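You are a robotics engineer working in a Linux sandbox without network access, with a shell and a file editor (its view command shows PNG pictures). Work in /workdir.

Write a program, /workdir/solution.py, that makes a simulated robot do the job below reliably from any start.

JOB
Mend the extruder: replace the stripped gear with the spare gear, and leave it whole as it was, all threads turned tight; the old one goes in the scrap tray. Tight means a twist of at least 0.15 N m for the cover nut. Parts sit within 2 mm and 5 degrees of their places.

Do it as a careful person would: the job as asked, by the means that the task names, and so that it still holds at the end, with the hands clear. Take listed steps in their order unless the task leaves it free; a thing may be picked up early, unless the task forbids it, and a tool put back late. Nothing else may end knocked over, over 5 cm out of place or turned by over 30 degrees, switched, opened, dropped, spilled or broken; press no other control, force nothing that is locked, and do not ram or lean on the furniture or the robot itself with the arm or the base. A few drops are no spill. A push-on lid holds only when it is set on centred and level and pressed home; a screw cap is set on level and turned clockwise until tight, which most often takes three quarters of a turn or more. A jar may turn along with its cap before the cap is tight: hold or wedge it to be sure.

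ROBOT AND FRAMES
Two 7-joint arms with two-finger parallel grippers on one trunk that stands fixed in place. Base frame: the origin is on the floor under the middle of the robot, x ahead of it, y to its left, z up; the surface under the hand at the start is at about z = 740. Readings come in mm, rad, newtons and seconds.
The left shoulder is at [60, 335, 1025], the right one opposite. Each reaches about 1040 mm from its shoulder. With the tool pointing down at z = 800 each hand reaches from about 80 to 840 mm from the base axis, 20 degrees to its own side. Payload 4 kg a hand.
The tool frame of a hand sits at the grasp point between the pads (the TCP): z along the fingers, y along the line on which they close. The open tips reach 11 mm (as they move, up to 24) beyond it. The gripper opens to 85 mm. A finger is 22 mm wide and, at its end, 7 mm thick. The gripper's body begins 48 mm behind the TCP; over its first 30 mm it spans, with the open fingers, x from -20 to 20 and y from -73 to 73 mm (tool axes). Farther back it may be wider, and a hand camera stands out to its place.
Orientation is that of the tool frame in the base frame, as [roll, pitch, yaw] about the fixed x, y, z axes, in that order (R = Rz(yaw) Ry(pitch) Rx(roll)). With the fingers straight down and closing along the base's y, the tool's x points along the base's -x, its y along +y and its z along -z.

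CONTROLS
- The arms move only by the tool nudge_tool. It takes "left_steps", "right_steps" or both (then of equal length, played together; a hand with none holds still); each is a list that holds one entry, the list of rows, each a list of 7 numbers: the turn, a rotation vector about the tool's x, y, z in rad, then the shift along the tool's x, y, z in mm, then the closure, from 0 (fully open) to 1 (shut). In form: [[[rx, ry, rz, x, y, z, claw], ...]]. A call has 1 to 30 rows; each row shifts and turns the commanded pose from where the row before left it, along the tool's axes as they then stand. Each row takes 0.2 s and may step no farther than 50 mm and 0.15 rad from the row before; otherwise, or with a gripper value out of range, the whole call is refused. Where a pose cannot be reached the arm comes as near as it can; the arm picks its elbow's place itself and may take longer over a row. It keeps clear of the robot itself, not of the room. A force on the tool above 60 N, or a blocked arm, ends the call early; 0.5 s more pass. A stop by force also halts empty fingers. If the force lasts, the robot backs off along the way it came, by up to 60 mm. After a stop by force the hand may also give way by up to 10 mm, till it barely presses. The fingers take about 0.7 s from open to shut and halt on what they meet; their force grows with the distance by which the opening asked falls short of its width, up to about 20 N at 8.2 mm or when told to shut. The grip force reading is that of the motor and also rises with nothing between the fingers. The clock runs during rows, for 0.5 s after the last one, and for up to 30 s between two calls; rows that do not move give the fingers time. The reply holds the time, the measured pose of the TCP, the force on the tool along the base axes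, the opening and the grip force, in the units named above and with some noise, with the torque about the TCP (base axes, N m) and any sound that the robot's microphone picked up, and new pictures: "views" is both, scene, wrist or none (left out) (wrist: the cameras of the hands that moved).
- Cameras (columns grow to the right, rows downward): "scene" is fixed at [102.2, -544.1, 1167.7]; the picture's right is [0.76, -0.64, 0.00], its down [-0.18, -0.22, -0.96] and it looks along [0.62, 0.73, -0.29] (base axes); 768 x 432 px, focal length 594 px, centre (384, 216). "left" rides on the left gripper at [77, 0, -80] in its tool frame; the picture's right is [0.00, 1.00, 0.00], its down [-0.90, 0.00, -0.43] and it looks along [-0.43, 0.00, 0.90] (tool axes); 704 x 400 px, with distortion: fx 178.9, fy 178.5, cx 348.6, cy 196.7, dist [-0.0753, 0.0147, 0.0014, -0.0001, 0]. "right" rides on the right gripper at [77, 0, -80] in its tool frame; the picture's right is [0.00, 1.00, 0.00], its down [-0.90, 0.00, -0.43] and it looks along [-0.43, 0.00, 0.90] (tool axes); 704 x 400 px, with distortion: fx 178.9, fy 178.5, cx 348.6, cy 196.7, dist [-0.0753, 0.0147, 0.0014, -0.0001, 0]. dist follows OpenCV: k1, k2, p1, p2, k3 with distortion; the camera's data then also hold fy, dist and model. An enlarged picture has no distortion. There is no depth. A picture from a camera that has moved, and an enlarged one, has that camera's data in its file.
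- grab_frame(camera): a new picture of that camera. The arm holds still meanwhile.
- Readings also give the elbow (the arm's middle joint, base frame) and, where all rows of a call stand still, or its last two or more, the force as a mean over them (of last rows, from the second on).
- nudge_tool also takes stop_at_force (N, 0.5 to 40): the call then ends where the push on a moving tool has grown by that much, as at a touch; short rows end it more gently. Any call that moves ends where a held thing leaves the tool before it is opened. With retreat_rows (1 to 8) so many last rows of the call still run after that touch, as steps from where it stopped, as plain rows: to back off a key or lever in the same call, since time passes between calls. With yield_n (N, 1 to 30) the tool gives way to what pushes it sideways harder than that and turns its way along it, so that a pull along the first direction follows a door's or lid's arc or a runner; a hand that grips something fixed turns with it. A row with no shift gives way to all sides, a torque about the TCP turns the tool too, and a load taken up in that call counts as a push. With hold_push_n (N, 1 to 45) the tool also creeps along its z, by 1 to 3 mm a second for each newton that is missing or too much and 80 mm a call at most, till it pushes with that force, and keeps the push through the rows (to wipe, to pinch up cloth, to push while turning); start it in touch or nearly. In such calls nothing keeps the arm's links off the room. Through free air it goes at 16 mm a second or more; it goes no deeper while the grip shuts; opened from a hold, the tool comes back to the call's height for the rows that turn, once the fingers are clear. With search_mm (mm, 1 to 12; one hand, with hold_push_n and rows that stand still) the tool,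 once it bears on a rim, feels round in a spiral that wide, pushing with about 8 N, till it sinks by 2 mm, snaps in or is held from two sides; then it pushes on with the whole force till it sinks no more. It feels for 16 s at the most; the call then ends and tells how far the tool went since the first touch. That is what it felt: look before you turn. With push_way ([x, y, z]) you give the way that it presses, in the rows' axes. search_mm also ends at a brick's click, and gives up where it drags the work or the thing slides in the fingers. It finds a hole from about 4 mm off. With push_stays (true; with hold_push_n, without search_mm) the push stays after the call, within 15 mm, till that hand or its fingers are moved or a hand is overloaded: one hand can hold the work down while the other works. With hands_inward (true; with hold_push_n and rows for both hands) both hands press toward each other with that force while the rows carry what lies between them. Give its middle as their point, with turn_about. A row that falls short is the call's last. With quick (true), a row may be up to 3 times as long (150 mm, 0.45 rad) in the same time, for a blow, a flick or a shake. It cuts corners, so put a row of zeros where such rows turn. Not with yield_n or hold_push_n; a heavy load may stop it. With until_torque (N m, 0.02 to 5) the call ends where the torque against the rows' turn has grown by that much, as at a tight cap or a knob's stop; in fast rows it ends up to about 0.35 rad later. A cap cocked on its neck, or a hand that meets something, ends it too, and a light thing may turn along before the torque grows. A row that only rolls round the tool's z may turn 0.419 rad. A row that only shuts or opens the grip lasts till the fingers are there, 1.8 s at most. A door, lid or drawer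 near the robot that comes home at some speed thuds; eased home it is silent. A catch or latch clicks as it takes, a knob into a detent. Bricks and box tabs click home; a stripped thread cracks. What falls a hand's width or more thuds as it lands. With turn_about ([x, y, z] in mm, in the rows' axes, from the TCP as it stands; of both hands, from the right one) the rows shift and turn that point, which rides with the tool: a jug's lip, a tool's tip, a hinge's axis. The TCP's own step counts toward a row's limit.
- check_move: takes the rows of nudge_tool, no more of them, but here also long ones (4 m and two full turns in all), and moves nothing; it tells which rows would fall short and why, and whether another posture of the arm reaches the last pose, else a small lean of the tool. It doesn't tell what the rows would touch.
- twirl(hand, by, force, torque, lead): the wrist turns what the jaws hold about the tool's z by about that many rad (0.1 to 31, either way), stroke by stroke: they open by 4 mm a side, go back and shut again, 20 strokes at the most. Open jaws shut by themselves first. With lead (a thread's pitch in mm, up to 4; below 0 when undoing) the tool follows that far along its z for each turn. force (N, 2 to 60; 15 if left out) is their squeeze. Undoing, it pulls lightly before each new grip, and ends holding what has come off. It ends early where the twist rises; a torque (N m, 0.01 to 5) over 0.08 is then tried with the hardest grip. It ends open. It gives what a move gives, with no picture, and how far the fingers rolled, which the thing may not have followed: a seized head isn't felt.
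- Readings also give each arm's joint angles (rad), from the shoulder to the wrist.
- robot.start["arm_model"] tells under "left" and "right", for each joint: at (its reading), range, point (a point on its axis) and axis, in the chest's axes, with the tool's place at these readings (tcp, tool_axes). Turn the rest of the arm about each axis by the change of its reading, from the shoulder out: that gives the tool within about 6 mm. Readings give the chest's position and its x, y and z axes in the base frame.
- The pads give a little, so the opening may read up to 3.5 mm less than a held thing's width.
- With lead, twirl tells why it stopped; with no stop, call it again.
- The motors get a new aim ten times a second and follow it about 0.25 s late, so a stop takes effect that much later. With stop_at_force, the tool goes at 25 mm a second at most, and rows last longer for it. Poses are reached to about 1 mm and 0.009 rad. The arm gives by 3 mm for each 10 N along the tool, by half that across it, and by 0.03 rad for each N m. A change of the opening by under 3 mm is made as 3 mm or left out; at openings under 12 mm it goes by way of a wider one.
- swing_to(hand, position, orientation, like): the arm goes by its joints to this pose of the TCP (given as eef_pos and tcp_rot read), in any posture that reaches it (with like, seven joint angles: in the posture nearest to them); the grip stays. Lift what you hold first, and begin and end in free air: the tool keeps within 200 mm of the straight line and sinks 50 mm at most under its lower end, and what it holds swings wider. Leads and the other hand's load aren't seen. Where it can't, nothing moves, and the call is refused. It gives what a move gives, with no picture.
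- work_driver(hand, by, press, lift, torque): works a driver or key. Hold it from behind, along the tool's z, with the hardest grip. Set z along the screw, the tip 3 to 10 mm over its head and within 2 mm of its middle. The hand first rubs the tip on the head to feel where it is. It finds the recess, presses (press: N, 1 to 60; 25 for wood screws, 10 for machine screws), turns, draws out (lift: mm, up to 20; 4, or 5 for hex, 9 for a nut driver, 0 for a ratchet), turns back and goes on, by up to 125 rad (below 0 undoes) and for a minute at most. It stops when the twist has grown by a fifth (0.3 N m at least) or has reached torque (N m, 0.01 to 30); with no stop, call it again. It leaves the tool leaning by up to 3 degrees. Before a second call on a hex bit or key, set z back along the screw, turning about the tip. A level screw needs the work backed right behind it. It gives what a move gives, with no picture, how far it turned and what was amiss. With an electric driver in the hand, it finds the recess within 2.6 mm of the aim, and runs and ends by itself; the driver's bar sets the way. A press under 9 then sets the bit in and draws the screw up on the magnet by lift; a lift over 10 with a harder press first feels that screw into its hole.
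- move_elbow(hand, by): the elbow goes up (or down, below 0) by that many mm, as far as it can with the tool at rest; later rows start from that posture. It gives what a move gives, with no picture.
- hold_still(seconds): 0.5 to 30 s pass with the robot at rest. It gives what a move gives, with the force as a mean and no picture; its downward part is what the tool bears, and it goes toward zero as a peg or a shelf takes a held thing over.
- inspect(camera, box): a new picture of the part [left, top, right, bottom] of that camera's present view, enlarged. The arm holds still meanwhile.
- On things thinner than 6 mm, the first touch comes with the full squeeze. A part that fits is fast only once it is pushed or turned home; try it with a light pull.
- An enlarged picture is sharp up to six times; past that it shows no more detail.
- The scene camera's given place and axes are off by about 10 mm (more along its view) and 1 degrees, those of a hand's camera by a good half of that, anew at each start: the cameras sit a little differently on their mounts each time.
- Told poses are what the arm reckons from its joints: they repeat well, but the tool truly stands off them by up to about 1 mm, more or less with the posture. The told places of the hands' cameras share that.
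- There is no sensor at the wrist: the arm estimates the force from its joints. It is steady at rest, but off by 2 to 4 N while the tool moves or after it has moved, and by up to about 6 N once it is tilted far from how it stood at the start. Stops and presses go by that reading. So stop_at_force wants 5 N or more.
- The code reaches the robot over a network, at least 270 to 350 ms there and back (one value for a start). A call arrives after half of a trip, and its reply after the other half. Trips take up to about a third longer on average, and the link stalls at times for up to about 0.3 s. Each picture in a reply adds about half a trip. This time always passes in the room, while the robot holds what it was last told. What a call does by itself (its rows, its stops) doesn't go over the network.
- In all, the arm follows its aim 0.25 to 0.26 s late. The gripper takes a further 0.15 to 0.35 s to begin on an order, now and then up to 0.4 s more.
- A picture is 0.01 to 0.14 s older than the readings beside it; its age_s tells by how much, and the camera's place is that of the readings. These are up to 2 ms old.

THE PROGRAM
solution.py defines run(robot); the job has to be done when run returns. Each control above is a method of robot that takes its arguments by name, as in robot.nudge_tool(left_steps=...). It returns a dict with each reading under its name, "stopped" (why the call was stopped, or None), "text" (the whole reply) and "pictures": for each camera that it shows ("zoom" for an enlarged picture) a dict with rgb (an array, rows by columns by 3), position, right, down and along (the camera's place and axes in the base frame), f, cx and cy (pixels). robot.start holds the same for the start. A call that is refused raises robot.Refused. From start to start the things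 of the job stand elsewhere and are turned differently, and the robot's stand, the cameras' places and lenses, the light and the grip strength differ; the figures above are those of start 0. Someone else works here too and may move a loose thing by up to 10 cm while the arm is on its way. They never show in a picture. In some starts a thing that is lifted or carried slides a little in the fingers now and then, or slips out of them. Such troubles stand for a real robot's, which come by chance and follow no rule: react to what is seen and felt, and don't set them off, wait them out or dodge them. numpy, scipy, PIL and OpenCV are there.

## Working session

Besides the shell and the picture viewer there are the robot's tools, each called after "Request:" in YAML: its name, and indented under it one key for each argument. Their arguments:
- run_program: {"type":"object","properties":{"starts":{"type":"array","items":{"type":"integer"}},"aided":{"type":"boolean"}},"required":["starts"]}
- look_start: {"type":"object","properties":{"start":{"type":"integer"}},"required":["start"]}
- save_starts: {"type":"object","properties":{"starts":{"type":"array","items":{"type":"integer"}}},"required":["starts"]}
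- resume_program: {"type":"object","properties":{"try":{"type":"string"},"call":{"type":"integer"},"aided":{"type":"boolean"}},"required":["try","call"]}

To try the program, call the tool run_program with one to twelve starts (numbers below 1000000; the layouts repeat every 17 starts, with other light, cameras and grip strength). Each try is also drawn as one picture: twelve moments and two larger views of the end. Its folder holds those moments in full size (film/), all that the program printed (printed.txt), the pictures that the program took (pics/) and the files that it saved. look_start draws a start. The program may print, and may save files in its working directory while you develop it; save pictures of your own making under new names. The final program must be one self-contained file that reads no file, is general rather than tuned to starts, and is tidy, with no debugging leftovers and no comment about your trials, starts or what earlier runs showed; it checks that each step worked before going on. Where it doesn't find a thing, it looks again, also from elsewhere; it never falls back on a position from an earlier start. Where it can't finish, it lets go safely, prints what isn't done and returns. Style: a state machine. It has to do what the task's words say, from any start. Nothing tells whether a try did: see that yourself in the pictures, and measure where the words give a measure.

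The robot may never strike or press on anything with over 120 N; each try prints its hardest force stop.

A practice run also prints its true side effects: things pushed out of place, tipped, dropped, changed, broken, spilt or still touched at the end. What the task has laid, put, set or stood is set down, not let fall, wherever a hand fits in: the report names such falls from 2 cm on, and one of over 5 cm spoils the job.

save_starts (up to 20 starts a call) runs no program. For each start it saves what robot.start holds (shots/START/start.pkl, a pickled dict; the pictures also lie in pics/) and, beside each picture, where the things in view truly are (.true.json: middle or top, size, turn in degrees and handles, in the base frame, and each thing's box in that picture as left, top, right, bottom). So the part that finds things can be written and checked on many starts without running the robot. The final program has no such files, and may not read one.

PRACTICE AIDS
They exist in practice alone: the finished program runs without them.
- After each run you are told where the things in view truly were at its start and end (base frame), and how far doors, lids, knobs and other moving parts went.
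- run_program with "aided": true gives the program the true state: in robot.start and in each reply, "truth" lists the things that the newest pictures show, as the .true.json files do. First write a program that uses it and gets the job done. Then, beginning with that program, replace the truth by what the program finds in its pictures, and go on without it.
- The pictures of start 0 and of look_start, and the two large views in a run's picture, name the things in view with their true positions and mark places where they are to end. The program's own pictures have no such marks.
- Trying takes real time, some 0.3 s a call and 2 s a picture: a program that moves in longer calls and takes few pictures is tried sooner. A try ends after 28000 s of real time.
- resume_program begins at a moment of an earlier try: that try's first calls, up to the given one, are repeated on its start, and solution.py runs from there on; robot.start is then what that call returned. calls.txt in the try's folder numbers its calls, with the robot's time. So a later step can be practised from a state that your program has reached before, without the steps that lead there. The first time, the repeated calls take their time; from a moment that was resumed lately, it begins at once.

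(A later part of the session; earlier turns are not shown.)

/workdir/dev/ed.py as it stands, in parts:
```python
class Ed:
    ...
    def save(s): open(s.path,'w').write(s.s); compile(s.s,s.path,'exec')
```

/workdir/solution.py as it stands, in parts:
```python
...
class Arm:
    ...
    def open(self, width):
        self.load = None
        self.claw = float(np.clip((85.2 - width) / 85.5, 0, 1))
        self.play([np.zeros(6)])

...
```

Request:
run_program:
  starts: [112,113,114,115,116,117,118,119,120,121,122,123]

```text
start 112: the program ran to its end; ended at 1493 s after 490 calls; force stops 0; side effects: none; picture: runs/049_start112/film.png
truly, at the start (base frame, mm): spare gear middle [524.0, 112.0, 759.0], turned 4.0 degrees; extruder cover middle [681.0, 23.0, 825.0], turned -90.0 degrees; cover nut middle [681.0, 68.0, 837.0], turned -90.0 degrees; cover nut middle [681.0, -22.0, 837.0], turned -90.0 degrees; stripped gear middle [681.0, 13.0, 808.0], turned -84.0 degrees; scrap tray top [634.0, 153.0, 744.0], turned 18.0 degrees; yellow fuse middle [655.0, -274.0, 756.0], turned -90.0 degrees; scrap tray middle [634.0, 153.0, 749.0], turned -162.0 degrees; red fuse middle [655.0, -319.0, 756.0], turned -90.0 degrees; blue motor driver middle [707.0, -274.0, 759.0], turned -90.0 degrees; wireless module middle [655.0, -364.0, 754.0], turned -90.0 degrees; gold motor driver middle [707.0, -319.0, 759.0], turned -90.0 degrees
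truly, at the end (base frame, mm): spare gear middle [681.0, 13.0, 808.0], turned 36.0 degrees; extruder cover middle [681.0, 24.0, 825.0], turned -90.0 degrees; cover nut middle [681.0, 68.0, 837.0], turned 62.0 degrees; cover nut middle [681.0, -22.0, 837.0], turned -116.0 degrees; stripped gear middle [634.0, 152.0, 763.0], turned -102.0 degrees; scrap tray top [634.0, 153.0, 744.0], turned 18.0 degrees; red fuse middle [655.0, -319.0, 756.0], turned -90.0 degrees; yellow fuse middle [655.0, -274.0, 756.0], turned -90.0 degrees; wireless module middle [655.0, -364.0, 754.0], turned -90.0 degrees; scrap tray middle [634.0, 153.0, 749.0], turned -162.0 degrees; gold motor driver middle [707.0, -319.0, 759.0], turned -90.0 degrees; blue motor driver middle [707.0, -274.0, 759.0], turned -90.0 degrees; blue motor driver middle [707.0, -364.0, 759.0], turned -90.0 degrees; blue motor driver middle [707.0, -409.0, 759.0], turned -90.0 degrees
lift_cover: the cover slipped out of the fingers
lift_cover: the cover slipped out of the fingers
fit_cover: the cover slipped out of the fingers
fit_cover: the cover slipped out of the fingers
fit_cover: the cover slipped out of the fingers
The extruder is mended.

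start 113: the program ran to its end; ended at 1311 s after 387 calls; force stops 0; side effects: none; picture: runs/049_start113/film.png
truly, at the start (base frame, mm): spare gear middle [505.0, 56.0, 759.0], turned -10.0 degrees; extruder cover middle [631.0, 23.0, 825.0], turned -90.0 degrees; cover nut middle [631.0, 68.0, 837.0], turned -90.0 degrees; cover nut middle [631.0, -22.0, 837.0], turned -90.0 degrees; stripped gear middle [631.0, 13.0, 808.0], turned -84.0 degrees; scrap tray top [631.0, 239.0, 744.0], turned 90.0 degrees; scrap tray middle [631.0, 239.0, 749.0], turned -90.0 degrees; yellow fuse middle [605.0, -274.0, 756.0], turned -90.0 degrees; red fuse middle [605.0, -319.0, 756.0], turned -90.0 degrees
truly, at the end (base frame, mm): spare gear middle [631.0, 13.0, 808.0], turned 12.0 degrees; extruder cover middle [631.0, 23.0, 825.0], turned -90.0 degrees; cover nut middle [631.0, 69.0, 837.0], turned 37.0 degrees; cover nut middle [631.0, -21.0, 837.0], turned -115.0 degrees; stripped gear middle [631.0, 237.0, 763.0], turned -108.0 degrees; scrap tray top [631.0, 238.0, 744.0], turned 90.0 degrees; red fuse middle [605.0, -319.0, 756.0], turned -90.0 degrees; yellow fuse middle [605.0, -274.0, 756.0], turned -90.0 degrees; wireless module middle [605.0, -364.0, 754.0], turned -90.0 degrees; scrap tray middle [631.0, 238.0, 749.0], turned -90.0 degrees; gold motor driver middle [657.0, -319.0, 759.0], turned -90.0 degrees; blue motor driver middle [657.0, -274.0, 759.0], turned -90.0 degrees; blue motor driver middle [657.0, -364.0, 759.0], turned -90.0 degrees; blue motor driver middle [657.0, -409.0, 759.0], turned -90.0 degrees
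fit_cover: the cover is not where it was
The extruder is mended.

start 114: the program ran to its end; ended at 1311 s after 378 calls; force stops 0; side effects: none; picture: runs/049_start114/film.png
truly, at the start (base frame, mm): spare gear middle [551.0, -32.0, 759.0], turned -99.0 degrees; extruder cover middle [681.0, -76.0, 825.0], turned -90.0 degrees; cover nut middle [681.0, -31.0, 837.0], turned -90.0 degrees; cover nut middle [681.0, -121.0, 837.0], turned -90.0 degrees; stripped gear middle [681.0, -86.0, 808.0], turned -84.0 degrees; scrap tray top [681.0, 139.0, 744.0], turned 90.0 degrees; scrap tray middle [681.0, 139.0, 749.0], turned -90.0 degrees
truly, at the end (base frame, mm): spare gear middle [681.0, -87.0, 808.0], turned -96.0 degrees; extruder cover middle [681.0, -76.0, 825.0], turned -90.0 degrees; cover nut middle [681.0, -31.0, 837.0], turned -126.0 degrees; cover nut middle [681.0, -121.0, 837.0], turned -124.0 degrees; stripped gear middle [685.0, 143.0, 762.0], turned -159.0 degrees; scrap tray top [681.0, 139.0, 744.0], turned 90.0 degrees; yellow fuse middle [655.0, -374.0, 756.0], turned -90.0 degrees; wireless module middle [655.0, -464.0, 754.0], turned -90.0 degrees; blue motor driver middle [707.0, -374.0, 759.0], turned -90.0 degrees; gold motor driver middle [707.0, -419.0, 759.0], turned -90.0 degrees; scrap tray middle [681.0, 139.0, 749.0], turned -90.0 degrees; blue motor driver middle [707.0, -464.0, 759.0], turned -90.0 degrees
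scrap_gear: the stripped gear does not stand where it was set down
The extruder is mended.

start 115: the program ran to its end; ended at 1319 s after 388 calls; force stops 0; side effects: none; picture: runs/049_start115/film.png
truly, at the start (base frame, mm): spare gear middle [492.0, -105.0, 759.0], turned -142.0 degrees; extruder cover middle [681.0, -26.0, 825.0], turned -90.0 degrees; cover nut middle [681.0, 19.0, 837.0], turned -90.0 degrees; cover nut middle [681.0, -71.0, 837.0], turned -90.0 degrees; stripped gear middle [681.0, -36.0, 808.0], turned -84.0 degrees; scrap tray top [725.0, 101.0, 744.0], turned -126.0 degrees; yellow fuse middle [655.0, -324.0, 756.0], turned -90.0 degrees; red fuse middle [655.0, -369.0, 756.0], turned -90.0 degrees; blue motor driver middle [707.0, -324.0, 759.0], turned -90.0 degrees; wireless module middle [655.0, -414.0, 754.0], turned -90.0 degrees; gold motor driver middle [707.0, -369.0, 759.0], turned -90.0 degrees; blue motor driver middle [707.0, -414.0, 759.0], turned -90.0 degrees; scrap tray middle [725.0, 101.0, 749.0], turned 54.0 degrees; blue motor driver middle [707.0, -459.0, 759.0], turned -90.0 degrees
truly, at the end (base frame, mm): spare gear middle [681.0, -36.0, 808.0], turned -156.0 degrees; extruder cover middle [681.0, -26.0, 825.0], turned -90.0 degrees; cover nut middle [681.0, 19.0, 837.0], turned 63.0 degrees; cover nut middle [681.0, -71.0, 837.0], turned -115.0 degrees; stripped gear middle [720.0, 97.0, 763.0], turned -86.0 degrees; scrap tray top [725.0, 101.0, 744.0], turned -126.0 degrees; yellow fuse middle [655.0, -324.0, 756.0], turned -90.0 degrees; red fuse middle [655.0, -369.0, 756.0], turned -90.0 degrees; wireless module middle [655.0, -414.0, 754.0], turned -90.0 degrees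; blue motor driver middle [707.0, -324.0, 759.0], turned -90.0 degrees; gold motor driver middle [707.0, -369.0, 759.0], turned -90.0 degrees; blue motor driver middle [707.0, -414.0, 759.0], turned -90.0 degrees; blue motor driver middle [707.0, -459.0, 759.0], turned -90.0 degrees
scrap_gear: the stripped gear does not stand where it was set down
The extruder is mended.

start 116: the program ran to its end; ended at 1262 s after 362 calls; force stops 0; side effects: none; picture: runs/049_start116/film.png
truly, at the start (base frame, mm): spare gear middle [470.0, -69.0, 759.0], turned 162.0 degrees; extruder cover middle [631.0, 24.0, 825.0], turned -90.0 degrees; cover nut middle [631.0, 69.0, 837.0], turned -90.0 degrees; cover nut middle [631.0, -21.0, 837.0], turned -90.0 degrees; stripped gear middle [631.0, 14.0, 808.0], turned -84.0 degrees; scrap tray top [631.0, 239.0, 744.0], turned 90.0 degrees; scrap tray middle [631.0, 239.0, 749.0], turned -90.0 degrees; yellow fuse middle [605.0, -274.0, 756.0], turned -90.0 degrees; red fuse middle [605.0, -319.0, 756.0], turned -90.0 degrees; blue motor driver middle [657.0, -274.0, 759.0], turned -90.0 degrees
truly, at the end (base frame, mm): spare gear middle [631.0, 13.0, 808.0], turned 180.0 degrees; extruder cover middle [631.0, 23.0, 825.0], turned -90.0 degrees; cover nut middle [631.0, 69.0, 837.0], turned 63.0 degrees; cover nut middle [631.0, -21.0, 837.0], turned -116.0 degrees; stripped gear middle [630.0, 238.0, 763.0], turned -108.0 degrees; scrap tray top [631.0, 239.0, 744.0], turned 90.0 degrees; red fuse middle [605.0, -319.0, 756.0], turned -90.0 degrees; yellow fuse middle [605.0, -274.0, 756.0], turned -90.0 degrees; wireless module middle [605.0, -364.0, 754.0], turned -90.0 degrees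; scrap tray middle [631.0, 239.0, 749.0], turned -90.0 degrees; gold motor driver middle [657.0, -319.0, 759.0], turned -90.0 degrees; blue motor driver middle [657.0, -274.0, 759.0], turned -90.0 degrees; blue motor driver middle [657.0, -364.0, 759.0], turned -90.0 degrees; blue motor driver middle [657.0, -409.0, 759.0], turned -90.0 degrees
The extruder is mended.

start 117: the program ran to its end; ended at 1227 s after 351 calls; force stops 0; side effects: none; picture: runs/049_start117/film.png
truly, at the start (base frame, mm): spare gear middle [698.0, -148.0, 759.0], turned -94.0 degrees; extruder cover middle [631.0, -27.0, 825.0], turned -90.0 degrees; cover nut middle [631.0, 18.0, 837.0], turned -90.0 degrees; cover nut middle [631.0, -72.0, 837.0], turned -90.0 degrees; stripped gear middle [631.0, -37.0, 808.0], turned -84.0 degrees; scrap tray top [631.0, 189.0, 744.0], turned 90.0 degrees; scrap tray middle [631.0, 189.0, 749.0], turned -90.0 degrees; yellow fuse middle [605.0, -324.0, 756.0], turned -90.0 degrees; red fuse middle [605.0, -369.0, 756.0], turned -90.0 degrees
truly, at the end (base frame, mm): spare gear middle [631.0, -37.0, 808.0], turned -96.0 degrees; extruder cover middle [631.0, -27.0, 825.0], turned -91.0 degrees; cover nut middle [631.0, 18.0, 837.0], turned -121.0 degrees; cover nut middle [631.0, -72.0, 837.0], turned -118.0 degrees; stripped gear middle [631.0, 189.0, 763.0], turned -108.0 degrees; scrap tray top [631.0, 188.0, 744.0], turned 90.0 degrees; yellow fuse middle [605.0, -324.0, 756.0], turned -90.0 degrees; red fuse middle [605.0, -369.0, 756.0], turned -90.0 degrees; wireless module middle [605.0, -414.0, 754.0], turned -90.0 degrees; blue motor driver middle [657.0, -324.0, 759.0], turned -90.0 degrees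; gold motor driver middle [657.0, -369.0, 759.0], turned -90.0 degrees; scrap tray middle [631.0, 188.0, 749.0], turned -90.0 degrees; blue motor driver middle [657.0, -414.0, 759.0], turned -90.0 degrees; blue motor driver middle [657.0, -459.0, 759.0], turned -90.0 degrees
The extruder is mended.

start 118: the program ran to its end; ended at 1278 s after 378 calls; force stops 0; side effects: none; picture: runs/049_start118/film.png
truly, at the start (base frame, mm): spare gear middle [392.0, -243.0, 759.0], turned -178.0 degrees; extruder cover middle [581.0, -76.0, 825.0], turned -90.0 degrees; cover nut middle [581.0, -31.0, 837.0], turned -90.0 degrees; cover nut middle [581.0, -121.0, 837.0], turned -90.0 degrees; stripped gear middle [581.0, -86.0, 808.0], turned -84.0 degrees; scrap tray top [581.0, 139.0, 744.0], turned 90.0 degrees; scrap tray middle [581.0, 139.0, 749.0], turned -90.0 degrees; yellow fuse middle [555.0, -374.0, 756.0], turned -90.0 degrees; red fuse middle [555.0, -419.0, 756.0], turned -90.0 degrees; blue motor driver middle [607.0, -374.0, 759.0], turned -90.0 degrees; gold motor driver middle [607.0, -419.0, 759.0], turned -90.0 degrees; wireless module middle [555.0, -464.0, 754.0], turned -90.0 degrees
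truly, at the end (base frame, mm): spare gear middle [581.0, -86.0, 808.0], turned -180.0 degrees; extruder cover middle [582.0, -76.0, 825.0], turned -90.0 degrees; cover nut middle [581.0, -31.0, 837.0], turned -138.0 degrees; cover nut middle [581.0, -121.0, 837.0], turned -138.0 degrees; stripped gear middle [581.0, 138.0, 763.0], turned -108.0 degrees; scrap tray top [581.0, 139.0, 744.0], turned 90.0 degrees; yellow fuse middle [555.0, -374.0, 756.0], turned -90.0 degrees; red fuse middle [555.0, -419.0, 756.0], turned -90.0 degrees; blue motor driver middle [607.0, -374.0, 759.0], turned -90.0 degrees; wireless module middle [555.0, -464.0, 754.0], turned -90.0 degrees; gold motor driver middle [607.0, -419.0, 759.0], turned -90.0 degrees; scrap tray middle [581.0, 139.0, 749.0], turned -90.0 degrees; blue motor driver middle [607.0, -464.0, 759.0], turned -90.0 degrees; blue motor driver middle [607.0, -509.0, 759.0], turned -90.0 degrees
The extruder is mended.

start 119: the program ran to its end; ended at 1246 s after 354 calls; force stops 0; side effects: none; picture: runs/049_start119/film.png
truly, at the start (base frame, mm): spare gear middle [706.0, -97.0, 759.0], turned -147.0 degrees; extruder cover middle [631.0, 24.0, 825.0], turned -90.0 degrees; cover nut middle [631.0, 69.0, 837.0], turned -90.0 degrees; cover nut middle [631.0, -21.0, 837.0], turned -90.0 degrees; stripped gear middle [631.0, 14.0, 808.0], turned -84.0 degrees; scrap tray top [594.0, 160.0, 744.0], turned -10.0 degrees; scrap tray middle [594.0, 160.0, 749.0], turned 170.0 degrees; blue motor driver middle [657.0, -274.0, 759.0], turned -90.0 degrees; gold motor driver middle [657.0, -319.0, 759.0], turned -90.0 degrees; wireless module middle [605.0, -364.0, 754.0], turned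 -90.0 degrees; blue motor driver middle [657.0, -364.0, 759.0], turned -90.0 degrees
truly, at the end (base frame, mm): spare gear middle [631.0, 14.0, 808.0], turned -144.0 degrees; extruder cover middle [631.0, 24.0, 825.0], turned -90.0 degrees; cover nut middle [631.0, 69.0, 837.0], turned 63.0 degrees; cover nut middle [631.0, -21.0, 837.0], turned -115.0 degrees; stripped gear middle [594.0, 160.0, 763.0], turned -100.0 degrees; scrap tray top [594.0, 160.0, 744.0], turned -10.0 degrees; yellow fuse middle [605.0, -274.0, 756.0], turned -90.0 degrees; wireless module middle [605.0, -364.0, 754.0], turned -90.0 degrees; scrap tray middle [594.0, 160.0, 749.0], turned 170.0 degrees; gold motor driver middle [657.0, -319.0, 759.0], turned -90.0 degrees; blue motor driver middle [657.0, -274.0, 759.0], turned -90.0 degrees; blue motor driver middle [657.0, -364.0, 759.0], turned -90.0 degrees; blue motor driver middle [657.0, -409.0, 759.0], turned -90.0 degrees
The extruder is mended.

start 120: the program ran to its end; ended at 1222 s after 352 calls; force stops 0; side effects: none; picture: runs/049_start120/film.png
truly, at the start (base frame, mm): spare gear middle [605.0, -215.0, 759.0], turned 43.0 degrees; extruder cover middle [581.0, -76.0, 825.0], turned -90.0 degrees; cover nut middle [581.0, -31.0, 837.0], turned -90.0 degrees; cover nut middle [581.0, -121.0, 837.0], turned -90.0 degrees; stripped gear middle [581.0, -86.0, 808.0], turned -84.0 degrees; scrap tray top [561.0, 58.0, 744.0], turned 88.0 degrees; yellow fuse middle [555.0, -374.0, 756.0], turned -90.0 degrees; red fuse middle [555.0, -419.0, 756.0], turned -90.0 degrees; blue motor driver middle [607.0, -374.0, 759.0], turned -90.0 degrees; gold motor driver middle [607.0, -419.0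, 759.0], turned -90.0 degrees; wireless module middle [555.0, -464.0, 754.0], turned -90.0 degrees; scrap tray middle [561.0, 58.0, 749.0], turned -92.0 degrees; blue motor driver middle [607.0, -464.0, 759.0], turned -90.0 degrees; blue motor driver middle [607.0, -509.0, 759.0], turned -90.0 degrees; extruder leaflet middle [813.0, 52.0, 873.0], turned -83.0 degrees
truly, at the end (base frame, mm): spare gear middle [581.0, -87.0, 808.0], turned 24.0 degrees; extruder cover middle [581.0, -76.0, 825.0], turned -90.0 degrees; cover nut middle [581.0, -31.0, 837.0], turned -124.0 degrees; cover nut middle [581.0, -121.0, 837.0], turned -123.0 degrees; stripped gear middle [560.0, 58.0, 763.0], turned -98.0 degrees; scrap tray top [561.0, 58.0, 744.0], turned 88.0 degrees; yellow fuse middle [555.0, -374.0, 756.0], turned -90.0 degrees; red fuse middle [555.0, -419.0, 756.0], turned -90.0 degrees; blue motor driver middle [607.0, -374.0, 759.0], turned -90.0 degrees; wireless module middle [555.0, -464.0, 754.0], turned -90.0 degrees; gold motor driver middle [607.0, -419.0, 759.0], turned -90.0 degrees; blue motor driver middle [607.0, -464.0, 759.0], turned -90.0 degrees; blue motor driver middle [607.0, -509.0, 759.0], turned -90.0 degrees; scrap tray middle [561.0, 58.0, 749.0], turned -92.0 degrees
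The extruder is mended.

start 121: the program ran to its end; ended at 1267 s after 364 calls; force stops 0; side effects: none; picture: runs/049_start121/film.png
truly, at the start (base frame, mm): spare gear middle [706.0, -243.0, 759.0], turned 172.0 degrees; extruder cover middle [631.0, -126.0, 825.0], turned -90.0 degrees; cover nut middle [631.0, -81.0, 837.0], turned -90.0 degrees; cover nut middle [631.0, -171.0, 837.0], turned -90.0 degrees; stripped gear middle [631.0, -136.0, 808.0], turned -84.0 degrees; scrap tray top [631.0, 89.0, 744.0], turned 90.0 degrees; scrap tray middle [631.0, 89.0, 749.0], turned -90.0 degrees
truly, at the end (base frame, mm): spare gear middle [631.0, -136.0, 808.0], turned 168.0 degrees; extruder cover middle [631.0, -126.0, 825.0], turned -90.0 degrees; cover nut middle [631.0, -81.0, 837.0], turned -126.0 degrees; cover nut middle [631.0, -171.0, 837.0], turned -126.0 degrees; stripped gear middle [631.0, 88.0, 763.0], turned -48.0 degrees; scrap tray top [631.0, 89.0, 744.0], turned 90.0 degrees; yellow fuse middle [605.0, -424.0, 756.0], turned -90.0 degrees; red fuse middle [605.0, -469.0, 756.0], turned -90.0 degrees; blue motor driver middle [657.0, -424.0, 759.0], turned -90.0 degrees; wireless module middle [605.0, -514.0, 754.0], turned -90.0 degrees; gold motor driver middle [657.0, -469.0, 759.0], turned -90.0 degrees; scrap tray middle [631.0, 89.0, 749.0], turned -90.0 degrees; blue motor driver middle [657.0, -514.0, 759.0], turned -90.0 degrees
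The extruder is mended.

start 122: the program ran to its end; ended at 1275 s after 364 calls; force stops 0; side effects: none; picture: runs/049_start122/film.png
truly, at the start (base frame, mm): spare gear middle [665.0, 32.0, 759.0], turned -109.0 degrees; extruder cover middle [681.0, -76.0, 825.0], turned -90.0 degrees; cover nut middle [681.0, -31.0, 837.0], turned -90.0 degrees; cover nut middle [681.0, -121.0, 837.0], turned -90.0 degrees; stripped gear middle [681.0, -86.0, 808.0], turned -84.0 degrees; scrap tray top [681.0, 139.0, 744.0], turned 90.0 degrees; scrap tray middle [681.0, 139.0, 749.0], turned -90.0 degrees
truly, at the end (base frame, mm): spare gear middle [681.0, -86.0, 808.0], turned -96.0 degrees; extruder cover middle [681.0, -76.0, 825.0], turned -90.0 degrees; cover nut middle [681.0, -31.0, 837.0], turned -116.0 degrees; cover nut middle [681.0, -121.0, 837.0], turned -115.0 degrees; stripped gear middle [682.0, 139.0, 763.0], turned -168.0 degrees; scrap tray top [681.0, 139.0, 744.0], turned 90.0 degrees; wireless module middle [655.0, -464.0, 754.0], turned -90.0 degrees; blue motor driver middle [707.0, -374.0, 759.0], turned -90.0 degrees; gold motor driver middle [707.0, -419.0, 759.0], turned -90.0 degrees; scrap tray middle [681.0, 139.0, 749.0], turned -90.0 degrees; blue motor driver middle [707.0, -464.0, 759.0], turned -90.0 degrees
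fit_cover: the cover is not where it was
The extruder is mended.

start 123: the program ran to its end; ended at 1328 s after 386 calls; force stops 0; side effects: none; picture: runs/049_start123/film.png
truly, at the start (base frame, mm): spare gear middle [790.0, -192.0, 759.0], turned 173.0 degrees; extruder cover middle [681.0, -26.0, 825.0], turned -90.0 degrees; cover nut middle [681.0, 19.0, 837.0], turned -90.0 degrees; cover nut middle [681.0, -71.0, 837.0], turned -90.0 degrees; stripped gear middle [681.0, -36.0, 808.0], turned -84.0 degrees; scrap tray top [725.0, 103.0, 744.0], turned -64.0 degrees; yellow fuse middle [655.0, -324.0, 756.0], turned -90.0 degrees; red fuse middle [655.0, -369.0, 756.0], turned -90.0 degrees; blue motor driver middle [707.0, -324.0, 759.0], turned -90.0 degrees; wireless module middle [655.0, -414.0, 754.0], turned -90.0 degrees; gold motor driver middle [707.0, -369.0, 759.0], turned -90.0 degrees; blue motor driver middle [707.0, -414.0, 759.0], turned -90.0 degrees; blue motor driver middle [707.0, -459.0, 759.0], turned -90.0 degrees; scrap tray middle [725.0, 103.0, 749.0], turned 116.0 degrees
truly, at the end (base frame, mm): spare gear middle [681.0, -36.0, 808.0], turned 144.0 degrees; extruder cover middle [682.0, -26.0, 825.0], turned -90.0 degrees; cover nut middle [681.0, 19.0, 837.0], turned 51.0 degrees; cover nut middle [681.0, -71.0, 837.0], turned -127.0 degrees; stripped gear middle [720.0, 99.0, 763.0], turned -89.0 degrees; scrap tray top [725.0, 103.0, 744.0], turned -64.0 degrees; yellow fuse middle [655.0, -324.0, 756.0], turned -90.0 degrees; red fuse middle [655.0, -369.0, 756.0], turned -90.0 degrees; wireless module middle [655.0, -414.0, 754.0], turned -90.0 degrees; blue motor driver middle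 [707.0, -324.0, 759.0], turned -90.0 degrees; gold motor driver middle [707.0, -369.0, 759.0], turned -90.0 degrees; blue motor driver middle [707.0, -414.0, 759.0], turned -90.0 degrees; blue motor driver middle [707.0, -459.0, 759.0], turned -90.0 degrees
scrap_gear: the stripped gear does not stand where it was set down
The extruder is mended.
```

View /workdir/runs/049_start112/film.png

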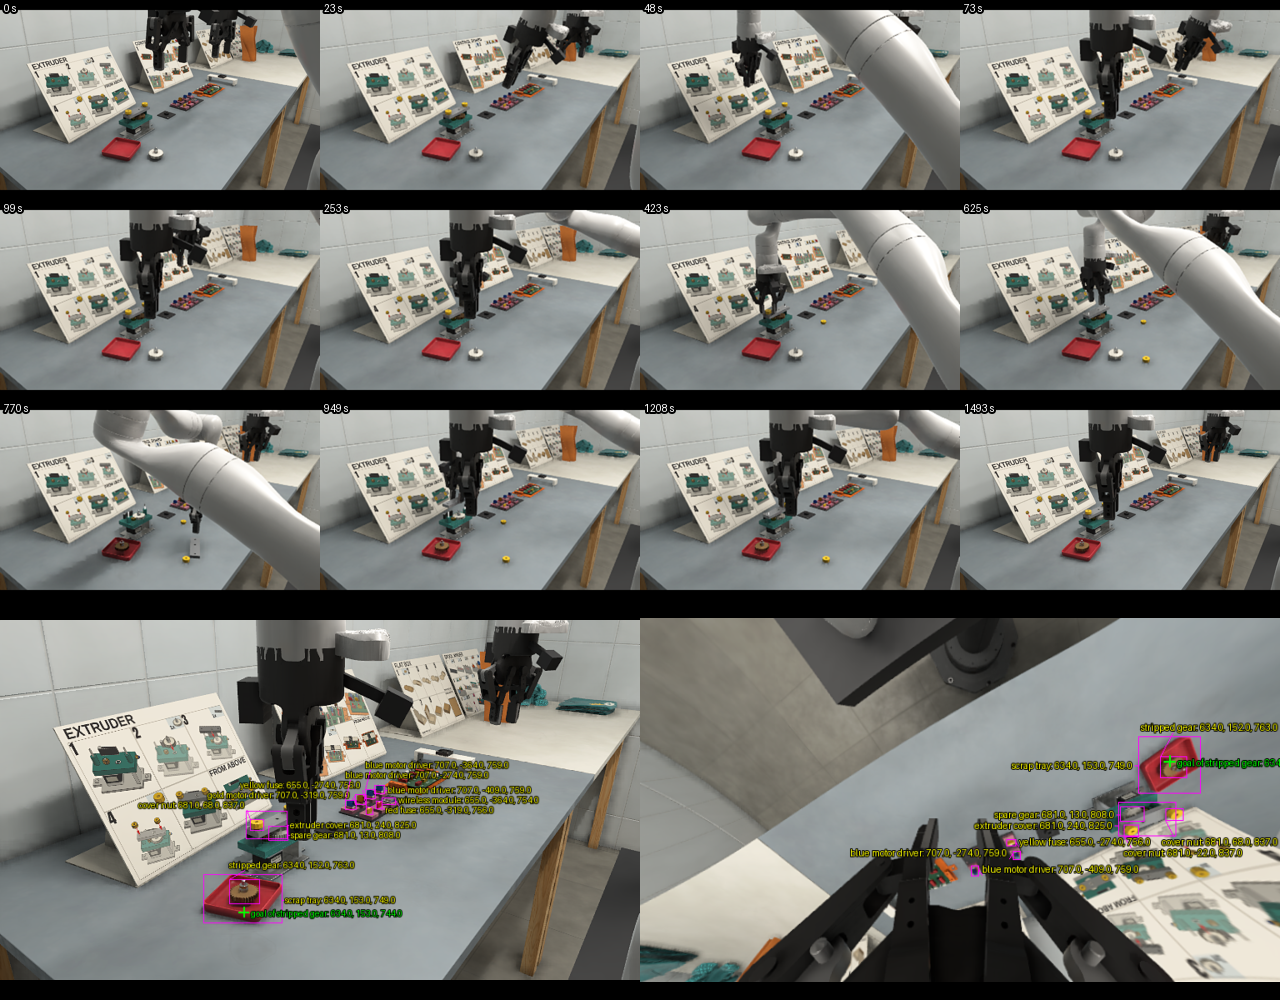

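View /workdir/runs/049_start114/film.png

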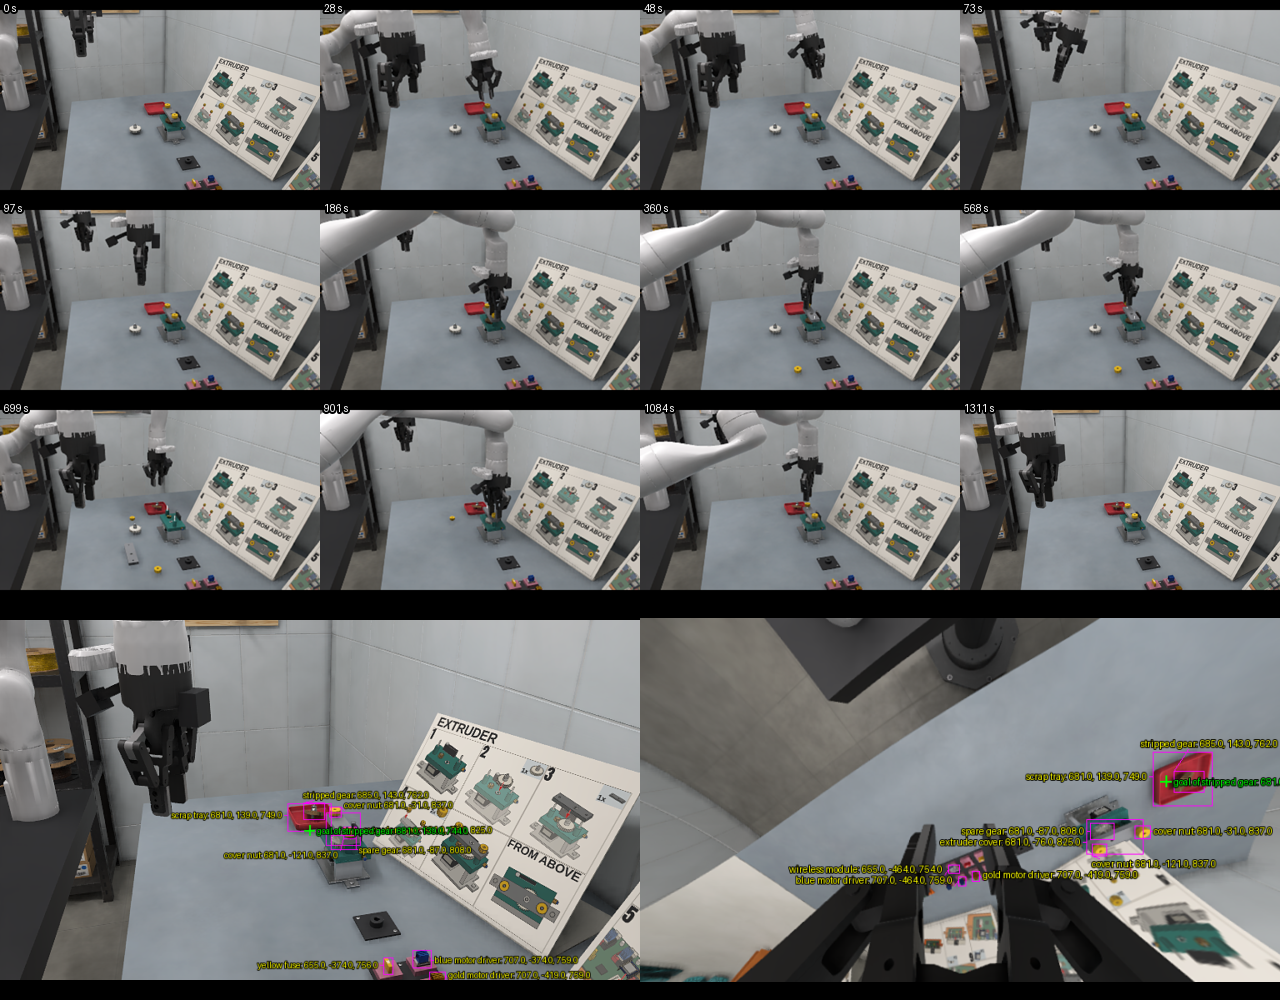

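```bash
cd /workdir && ls runs/049_start112 && head -c 1500 runs/049_start112/calls.txt && echo ... && grep -n -i -E "left the tool|thud|slip|stop" runs/049_start112/calls.txt | cut -c1-260 | head -30
```

```text
calls.txt
film
film.png
pics
printed.txt
solution.py
1 1.5 s nudge_tool
2 5.0 s swing_to
3 7.4 s nudge_tool
4 10.0 s nudge_tool
5 11.1 s nudge_tool
6 12.4 s hold_still
7 12.7 s inspect
8 15.4 s nudge_tool
9 16.8 s hold_still
10 17.1 s inspect
11 19.6 s nudge_tool
12 21.0 s hold_still
13 21.3 s inspect
14 23.2 s hold_still
15 23.5 s inspect
16 26.7 s nudge_tool
17 28.1 s hold_still
18 28.4 s inspect
19 31.2 s nudge_tool
20 32.5 s hold_still
21 32.8 s inspect
22 35.4 s nudge_tool
23 36.7 s hold_still
24 37.1 s inspect
25 39.4 s hold_still
26 39.7 s inspect
27 41.4 s hold_still
28 41.8 s inspect
29 43.5 s hold_still
30 43.9 s inspect
31 45.5 s hold_still
32 45.9 s inspect
33 47.6 s hold_still
34 47.9 s inspect
35 50.4 s hold_still
36 50.8 s inspect
37 53.3 s nudge_tool
38 54.6 s hold_still
39 55.0 s inspect
40 57.8 s hold_still
41 58.2 s inspect
42 60.8 s nudge_tool
43 63.4 s nudge_tool
44 64.4 s nudge_tool
45 65.8 s hold_still
46 66.1 s inspect
47 68.1 s nudge_tool
48 69.4 s hold_still
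49 69.8 s inspect
50 72.8 s nudge_tool
51 74.1 s hold_still
52 74.4 s inspect
53 76.6 s hold_still
54 77.0 s inspect
55 80.2 s nudge_tool
56 81.5 s hold_still
57 81.8 s inspect
58 85.4 s nudge_tool
59 86.7 s hold_still
60 87.1 s inspect
61 90.0 s nudge_tool
62 91.3 s hold_still
63 91.7 s inspect
64 94.6 s nudge_tool
65 95.9 s hold_still
66 96.3 s inspect
67 98.8 s nudge_tool
68 101.6 s nudge_tool
69 102.9 s hold_still
70 103.2 s inspect
71 105.3 s nudge_tool
72 106.7 s hold_still
73 107.0 s inspect
74 108.7 s nudge_tool
75 109.7 s nudge_tool
76 112...
```

```bash
cd /workdir && cat runs/049_start112/printed.txt && ls runs/049_start112/pics | grep png | tr '\n' ' ' | head -c 3000; echo; awk '$2>600 && $2<960' runs/049_start112/calls.txt | awk '{printf "%s:%s:%s ", $1,$2,substr($4,1,4)}'; echo; cat dev/mk.sh; cat dev/lg.sh; grep -l "slipped" runs/04[5-8]*/printed.txt | while read f; do echo $f; cat $f | grep -v "^  " | head -8; done
```

```text
lift_cover: the cover slipped out of the fingers
lift_cover: the cover slipped out of the fingers
fit_cover: the cover slipped out of the fingers
fit_cover: the cover slipped out of the fingers
fit_cover: the cover slipped out of the fingers
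The extruder is mended.
000_left.png 000_right.png 000_scene.png 009_zoom.png 013_zoom.png 016_zoom.png 019_zoom.png 022_zoom.png 026_zoom.png 030_zoom.png 032_zoom.png 035_zoom.png 037_zoom.png 039_zoom.png 042_zoom.png 044_zoom.png 048_zoom.png 050_zoom.png 056_zoom.png 060_zoom.png 064_zoom.png 066_zoom.png 070_zoom.png 074_zoom.png 078_zoom.png 081_zoom.png 086_zoom.png 090_zoom.png 103_zoom.png 107_zoom.png 114_zoom.png 120_zoom.png 123_zoom.png 136_zoom.png 141_zoom.png 147_zoom.png 153_zoom.png 156_zoom.png 163_zoom.png 168_zoom.png 172_zoom.png 176_zoom.png 183_zoom.png 189_zoom.png 191_zoom.png 196_zoom.png 199_zoom.png 206_zoom.png 211_zoom.png 214_zoom.png 221_zoom.png 226_zoom.png 229_zoom.png 239_zoom.png 247_zoom.png 253_zoom.png 256_zoom.png 267_zoom.png 269_zoom.png 274_zoom.png 280_zoom.png 286_zoom.png 291_zoom.png 301_zoom.png 304_zoom.png 316_zoom.png 318_zoom.png 323_zoom.png 329_zoom.png 334_zoom.png 339_zoom.png 344_zoom.png 347_zoom.png 363_zoom.png 365_zoom.png 369_zoom.png 372_zoom.png 383_zoom.png 392_zoom.png 397_zoom.png 400_zoom.png 410_zoom.png 419_zoom.png 421_zoom.png 427_zoom.png 433_zoom.png 438_zoom.png 443_zoom.png 451_zoom.png 460_zoom.png 467_zoom.png 470_zoom.png 480_zoom.png 488_zoom.png 490_zoom.png 496_zoom.png 502_zoom.png 507_zoom.png 512_zoom.png 520_zoom.png 528_zoom.png 
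131:600.8:nudg 132:603.0:nudg 133:604.0:nudg 134:606.0:nudg 135:607.3:hold 136:607.7:insp 137:609.9:nudg 138:611.0:nudg 139:613.8:nudg 140:615.1:hold 141:615.5:insp 142:617.8:nudg 143:620.6:nudg 144:621.9:hold 145:622.2:insp 146:623.7:nudg 147:625.1:hold 148:625.4:insp 149:627.1:nudg 150:628.1:nudg 151:630.4:nudg 152:631.4:nudg 153:633.2:nudg 154:634.6:hold 155:634.9:insp 156:638.0:nudg 157:639.1:nudg 158:640.6:nudg 159:643.4:nudg 160:644.8:hold 161:645.1:insp 162:653.6:hold 163:653.9:insp 164:656.7:nudg 165:658.6:nudg 166:660.0:hold 167:660.3:insp 168:661.9:nudg 169:663.2:hold 170:663.5:insp 171:665.1:nudg 172:666.3:nudg 173:668.7:nudg 174:669.7:nudg 175:671.4:nudg 176:672.7:hold 177:673.1:insp 178:676.1:nudg 179:677.3:nudg 180:679.2:nudg 181:680.5:hold 182:680.9:insp 183:683.6:nudg 184:685.0:hold 185:685.3:insp 186:687.0:nudg 187:689.4:nudg 188:690.8:nudg 189:692.5:nudg 190:693.8:hold 191:694.2:insp 192:696.0:nudg 193:697.0:nudg 194:698.7:nudg 195:700.0:hold 196:700.4:insp 197:702.0:nudg 198:703.3:hold 199:703.6:insp 200:705.3:nudg 201:706.4:nudg 202:708.6:nudg 203:709.9:nudg 204:711.3:nudg 205:712.5:nudg 206:714.3:nudg 207:716.5:nudg 208:717.9:hold 209:718.2:insp 210:720.9:nudg 211:722.1:nudg 212:723.1:nudg 213:725.0:nudg 214:726.4:nudg 215:728.0:nudg 216:729.4:hold 217:729.7:insp 218:731.5:nudg 219:733.0:nudg 220:735.3:nudg 221:736.6:hold 222:737.0:insp 223:739.0:nudg 224:740.3:hold 225:740.6:insp 226:742.5:nudg 227:743.5:nudg 228:745.7:nudg 229:746.8:nudg 230:748.2:nudg 231:749.6:nudg 232:751.3:nudg 233:753.4:nudg 234:754.8:nudg 235:756.2:hold 236:756.5:insp 237:764.6:hold 238:765.0:insp 239:767.5:nudg 240:768.7:nudg 241:770.1:hold 242:770.4:insp 243:771.8:nudg 244:773.8:nudg 245:774.8:nudg 246:776.0:nudg 247:777.4:hold 248:777.7:insp 249:779.1:nudg 250:781.0:nudg 251:782.1:nudg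 252:783.3:nudg 253:784.7:hold 254:785.0:insp 255:786.4:nudg 256:789.2:nudg 257:790.5:nudg 258:791.8:hold 259:792.1:insp 260:793.6:nudg 261:797.8:nudg 262:800.4:nudg 263:805.2:swin 264:806.8:nudg 265:810.9:nudg 266:813.5:nudg 267:814.9:hold 268:815.2:insp 269:817.0:nudg 270:818.3:hold 271:818.7:insp 272:820.2:nudg 273:821.2:nudg 274:823.7:nudg 275:824.7:nudg 276:826.2:nudg 277:827.4:nudg 278:828.9:nudg 279:831.5:nudg 280:835.9:nudg 281:838.8:nudg 282:840.2:hold 283:840.5:insp 284:848.5:hold 285:848.8:insp 286:851.2:nudg 287:852.4:nudg 288:853.8:hold 289:854.1:insp 290:855.5:nudg 291:857.4:nudg 292:858.5:nudg 293:859.7:nudg 294:861.0:hold 295:861.4:insp 296:862.8:nudg 297:865.8:nudg 298:867.8:nudg 299:869.1:hold 300:869.5:insp 301:871.6:nudg 302:874.6:nudg 303:876.0:nudg 304:877.3:hold 305:877.6:insp 306:879.1:nudg 307:880.9:nudg 308:883.4:nudg 309:884.7:hold 310:885.0:insp 311:886.8:nudg 312:888.2:hold 313:888.5:insp 314:890.1:nudg 315:891.1:nudg 316:893.4:nudg 317:894.4:nudg 318:896.3:nudg 319:897.5:nudg 320:899.2:nudg 321:901.9:nudg 322:904.8:nudg 323:907.7:nudg 324:909.5:nudg 325:910.5:nudg 326:914.0:nudg 327:915.3:hold 328:915.6:insp 329:923.5:hold 330:923.8:insp 331:926.5:nudg 332:929.0:nudg 333:930.3:hold 334:930.6:insp 335:932.7:nudg 336:934.0:hold 337:934.3:insp 338:936.2:nudg 339:937.2:nudg 340:939.5:nudg 341:940.7:nudg 342:942.2:nudg 343:943.4:nudg 344:945.0:nudg 345:949.0:nudg 346:950.4:hold 347:950.7:insp 348:953.4:nudg 349:954.4:nudg 350:955.4:nudg 351:957.6:nudg 352:958.9:nudg 
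#!/bin/sh
# usage: mk.sh [experiment.py|-] [run call]
cd /workdir; cat dev/main.py dev/dbg.py > solution.py
[ -n "$1" ] && [ "$1" != "-" ] && cat dev/$1 >> solution.py
[ -n "$2" ] && python3 -c "
import pickle,base64,zlib
s=pickle.load(open('runs/$2/dbg.pkl','rb'))['snaps'][$3]
print('CKPT =',base64.b64encode(zlib.compress(s)))" >> solution.py
python3 -m py_compile solution.py; rm -rf __pycache__
#!/bin/sh
# lg.sh run from to
awk -v a="$2" -v b="$3" '/^[0-9]+ /{n=$1} n>=a&&n<=b' /workdir/runs/$1/log.txt | grep -v ">look \|^[0-9]* t[0-9]* . .*look  " | sed -e 's/ the force on the tool changed by as much as was asked.*/ TOUCH/' -e 's/; the commanded pose.*//' -e "s/{'stop_at_force': \([0-9]*\)}/f\1/" -e 's/ Tz/ T/' -e 's/, /,/g' -e 's/^\([0-9]* t[0-9]* .\) \(state>\)\?[a-z_]*>/\1 /' | cut -c1-${4:-190}
runs/045_start64/printed.txt
lift_cover: the cover slipped out of the fingers
scrap_gear: the stripped gear does not stand where it was set down
fit_gear: the spare gear is not where it was
fit_cover: the cover slipped out of the fingers
The extruder is mended.
clock 1507.1 calls 490 pics 99 cpu 60
runs/045_start65/printed.txt
scrap_gear: the stripped gear slipped out of the fingers
The extruder is mended.
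clock 1344.8 calls 428 pics 88 cpu 47
runs/046_start79/printed.txt
fit_cover: the cover slipped out of the fingers
fit_cover: the left arm was held up: stopped in row 1 (left hand): the held thing left the tool; the commanded pose is now the measured one
The extruder is mended.
clock 1440.7 calls 457 pics 90 cpu 51
```

```bash
cd /workdir && sh dev/mk.sh - && wc -l solution.py && python3 - <<'EOF'
from PIL import Image, ImageDraw
import glob,os
names=[153,156,163,168,172,176,183,189,191,247,253,256,267,269,274,280,286,291,301,304,316,318,323,329]
W,H=320,182
im=Image.new('RGB',(W*4,H*6))
for i,n in enumerate(names):
    p=Image.open(f'runs/049_start112/pics/{n:03d}_zoom.png').convert('RGB').resize((W,H))
    ImageDraw.Draw(p).text((3,3),str(n),fill=(255,255,0))
    im.paste(p,((i%4)*W,(i//4)*H))
im.save('dev/slips112.png')
EOF
```

```text
1761 solution.py
```

View /workdir/dev/slips112.png

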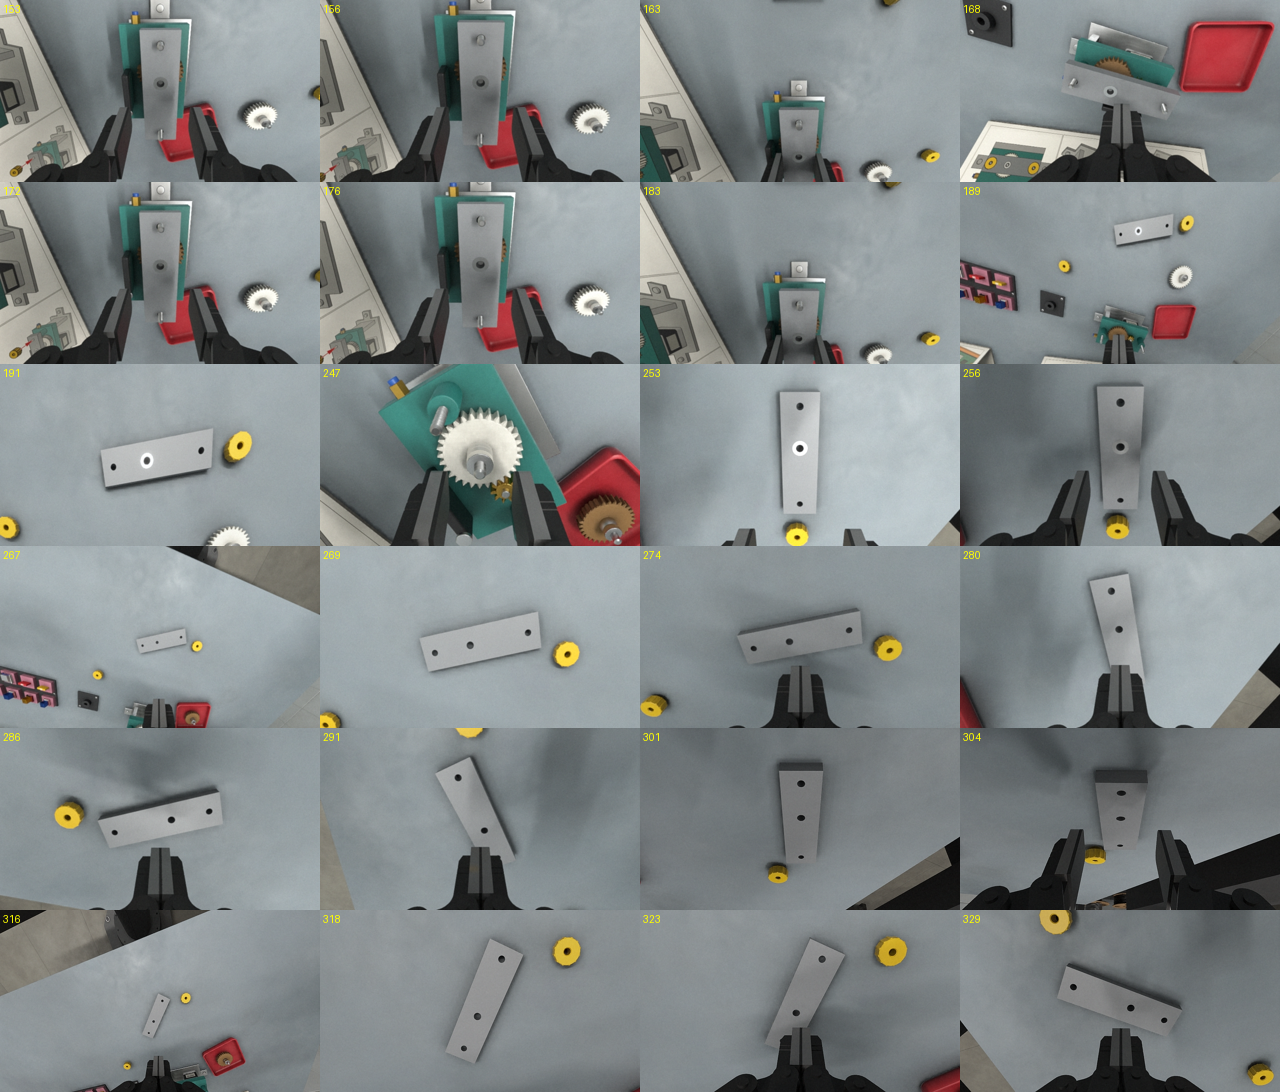

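Request:
run_program:
  starts: [112]
  aided: true

```text
start 112: the program ran to its end; ended at 1271 s after 365 calls; force stops 0; side effects: none; picture: runs/050_start112/film.png
truly, at the start (base frame, mm): spare gear middle [524.0, 112.0, 759.0], turned 4.0 degrees; extruder cover middle [681.0, 23.0, 825.0], turned -90.0 degrees; cover nut middle [681.0, 68.0, 837.0], turned -90.0 degrees; cover nut middle [681.0, -22.0, 837.0], turned -90.0 degrees; stripped gear middle [681.0, 13.0, 808.0], turned -84.0 degrees; scrap tray top [634.0, 153.0, 744.0], turned 18.0 degrees; yellow fuse middle [655.0, -274.0, 756.0], turned -90.0 degrees; scrap tray middle [634.0, 153.0, 749.0], turned -162.0 degrees; red fuse middle [655.0, -319.0, 756.0], turned -90.0 degrees; blue motor driver middle [707.0, -274.0, 759.0], turned -90.0 degrees; wireless module middle [655.0, -364.0, 754.0], turned -90.0 degrees; gold motor driver middle [707.0, -319.0, 759.0], turned -90.0 degrees
truly, at the end (base frame, mm): spare gear middle [681.0, 13.0, 808.0], turned 24.0 degrees; extruder cover middle [681.0, 23.0, 825.0], turned -90.0 degrees; cover nut middle [681.0, 68.0, 837.0], turned 60.0 degrees; cover nut middle [681.0, -21.0, 837.0], turned -116.0 degrees; stripped gear middle [634.0, 153.0, 763.0], turned -102.0 degrees; scrap tray top [634.0, 153.0, 744.0], turned 18.0 degrees; red fuse middle [655.0, -319.0, 756.0], turned -90.0 degrees; yellow fuse middle [655.0, -274.0, 756.0], turned -90.0 degrees; wireless module middle [655.0, -364.0, 754.0], turned -90.0 degrees; scrap tray middle [634.0, 153.0, 749.0], turned -162.0 degrees; gold motor driver middle [707.0, -319.0, 759.0], turned -90.0 degrees; blue motor driver middle [707.0, -274.0,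 759.0], turned -90.0 degrees; blue motor driver middle [707.0, -364.0, 759.0], turned -90.0 degrees; blue motor driver middle [707.0, -409.0, 759.0], turned -90.0 degrees
The extruder is mended.
clock 1270.7 calls 365 pics 74 cpu 32
```

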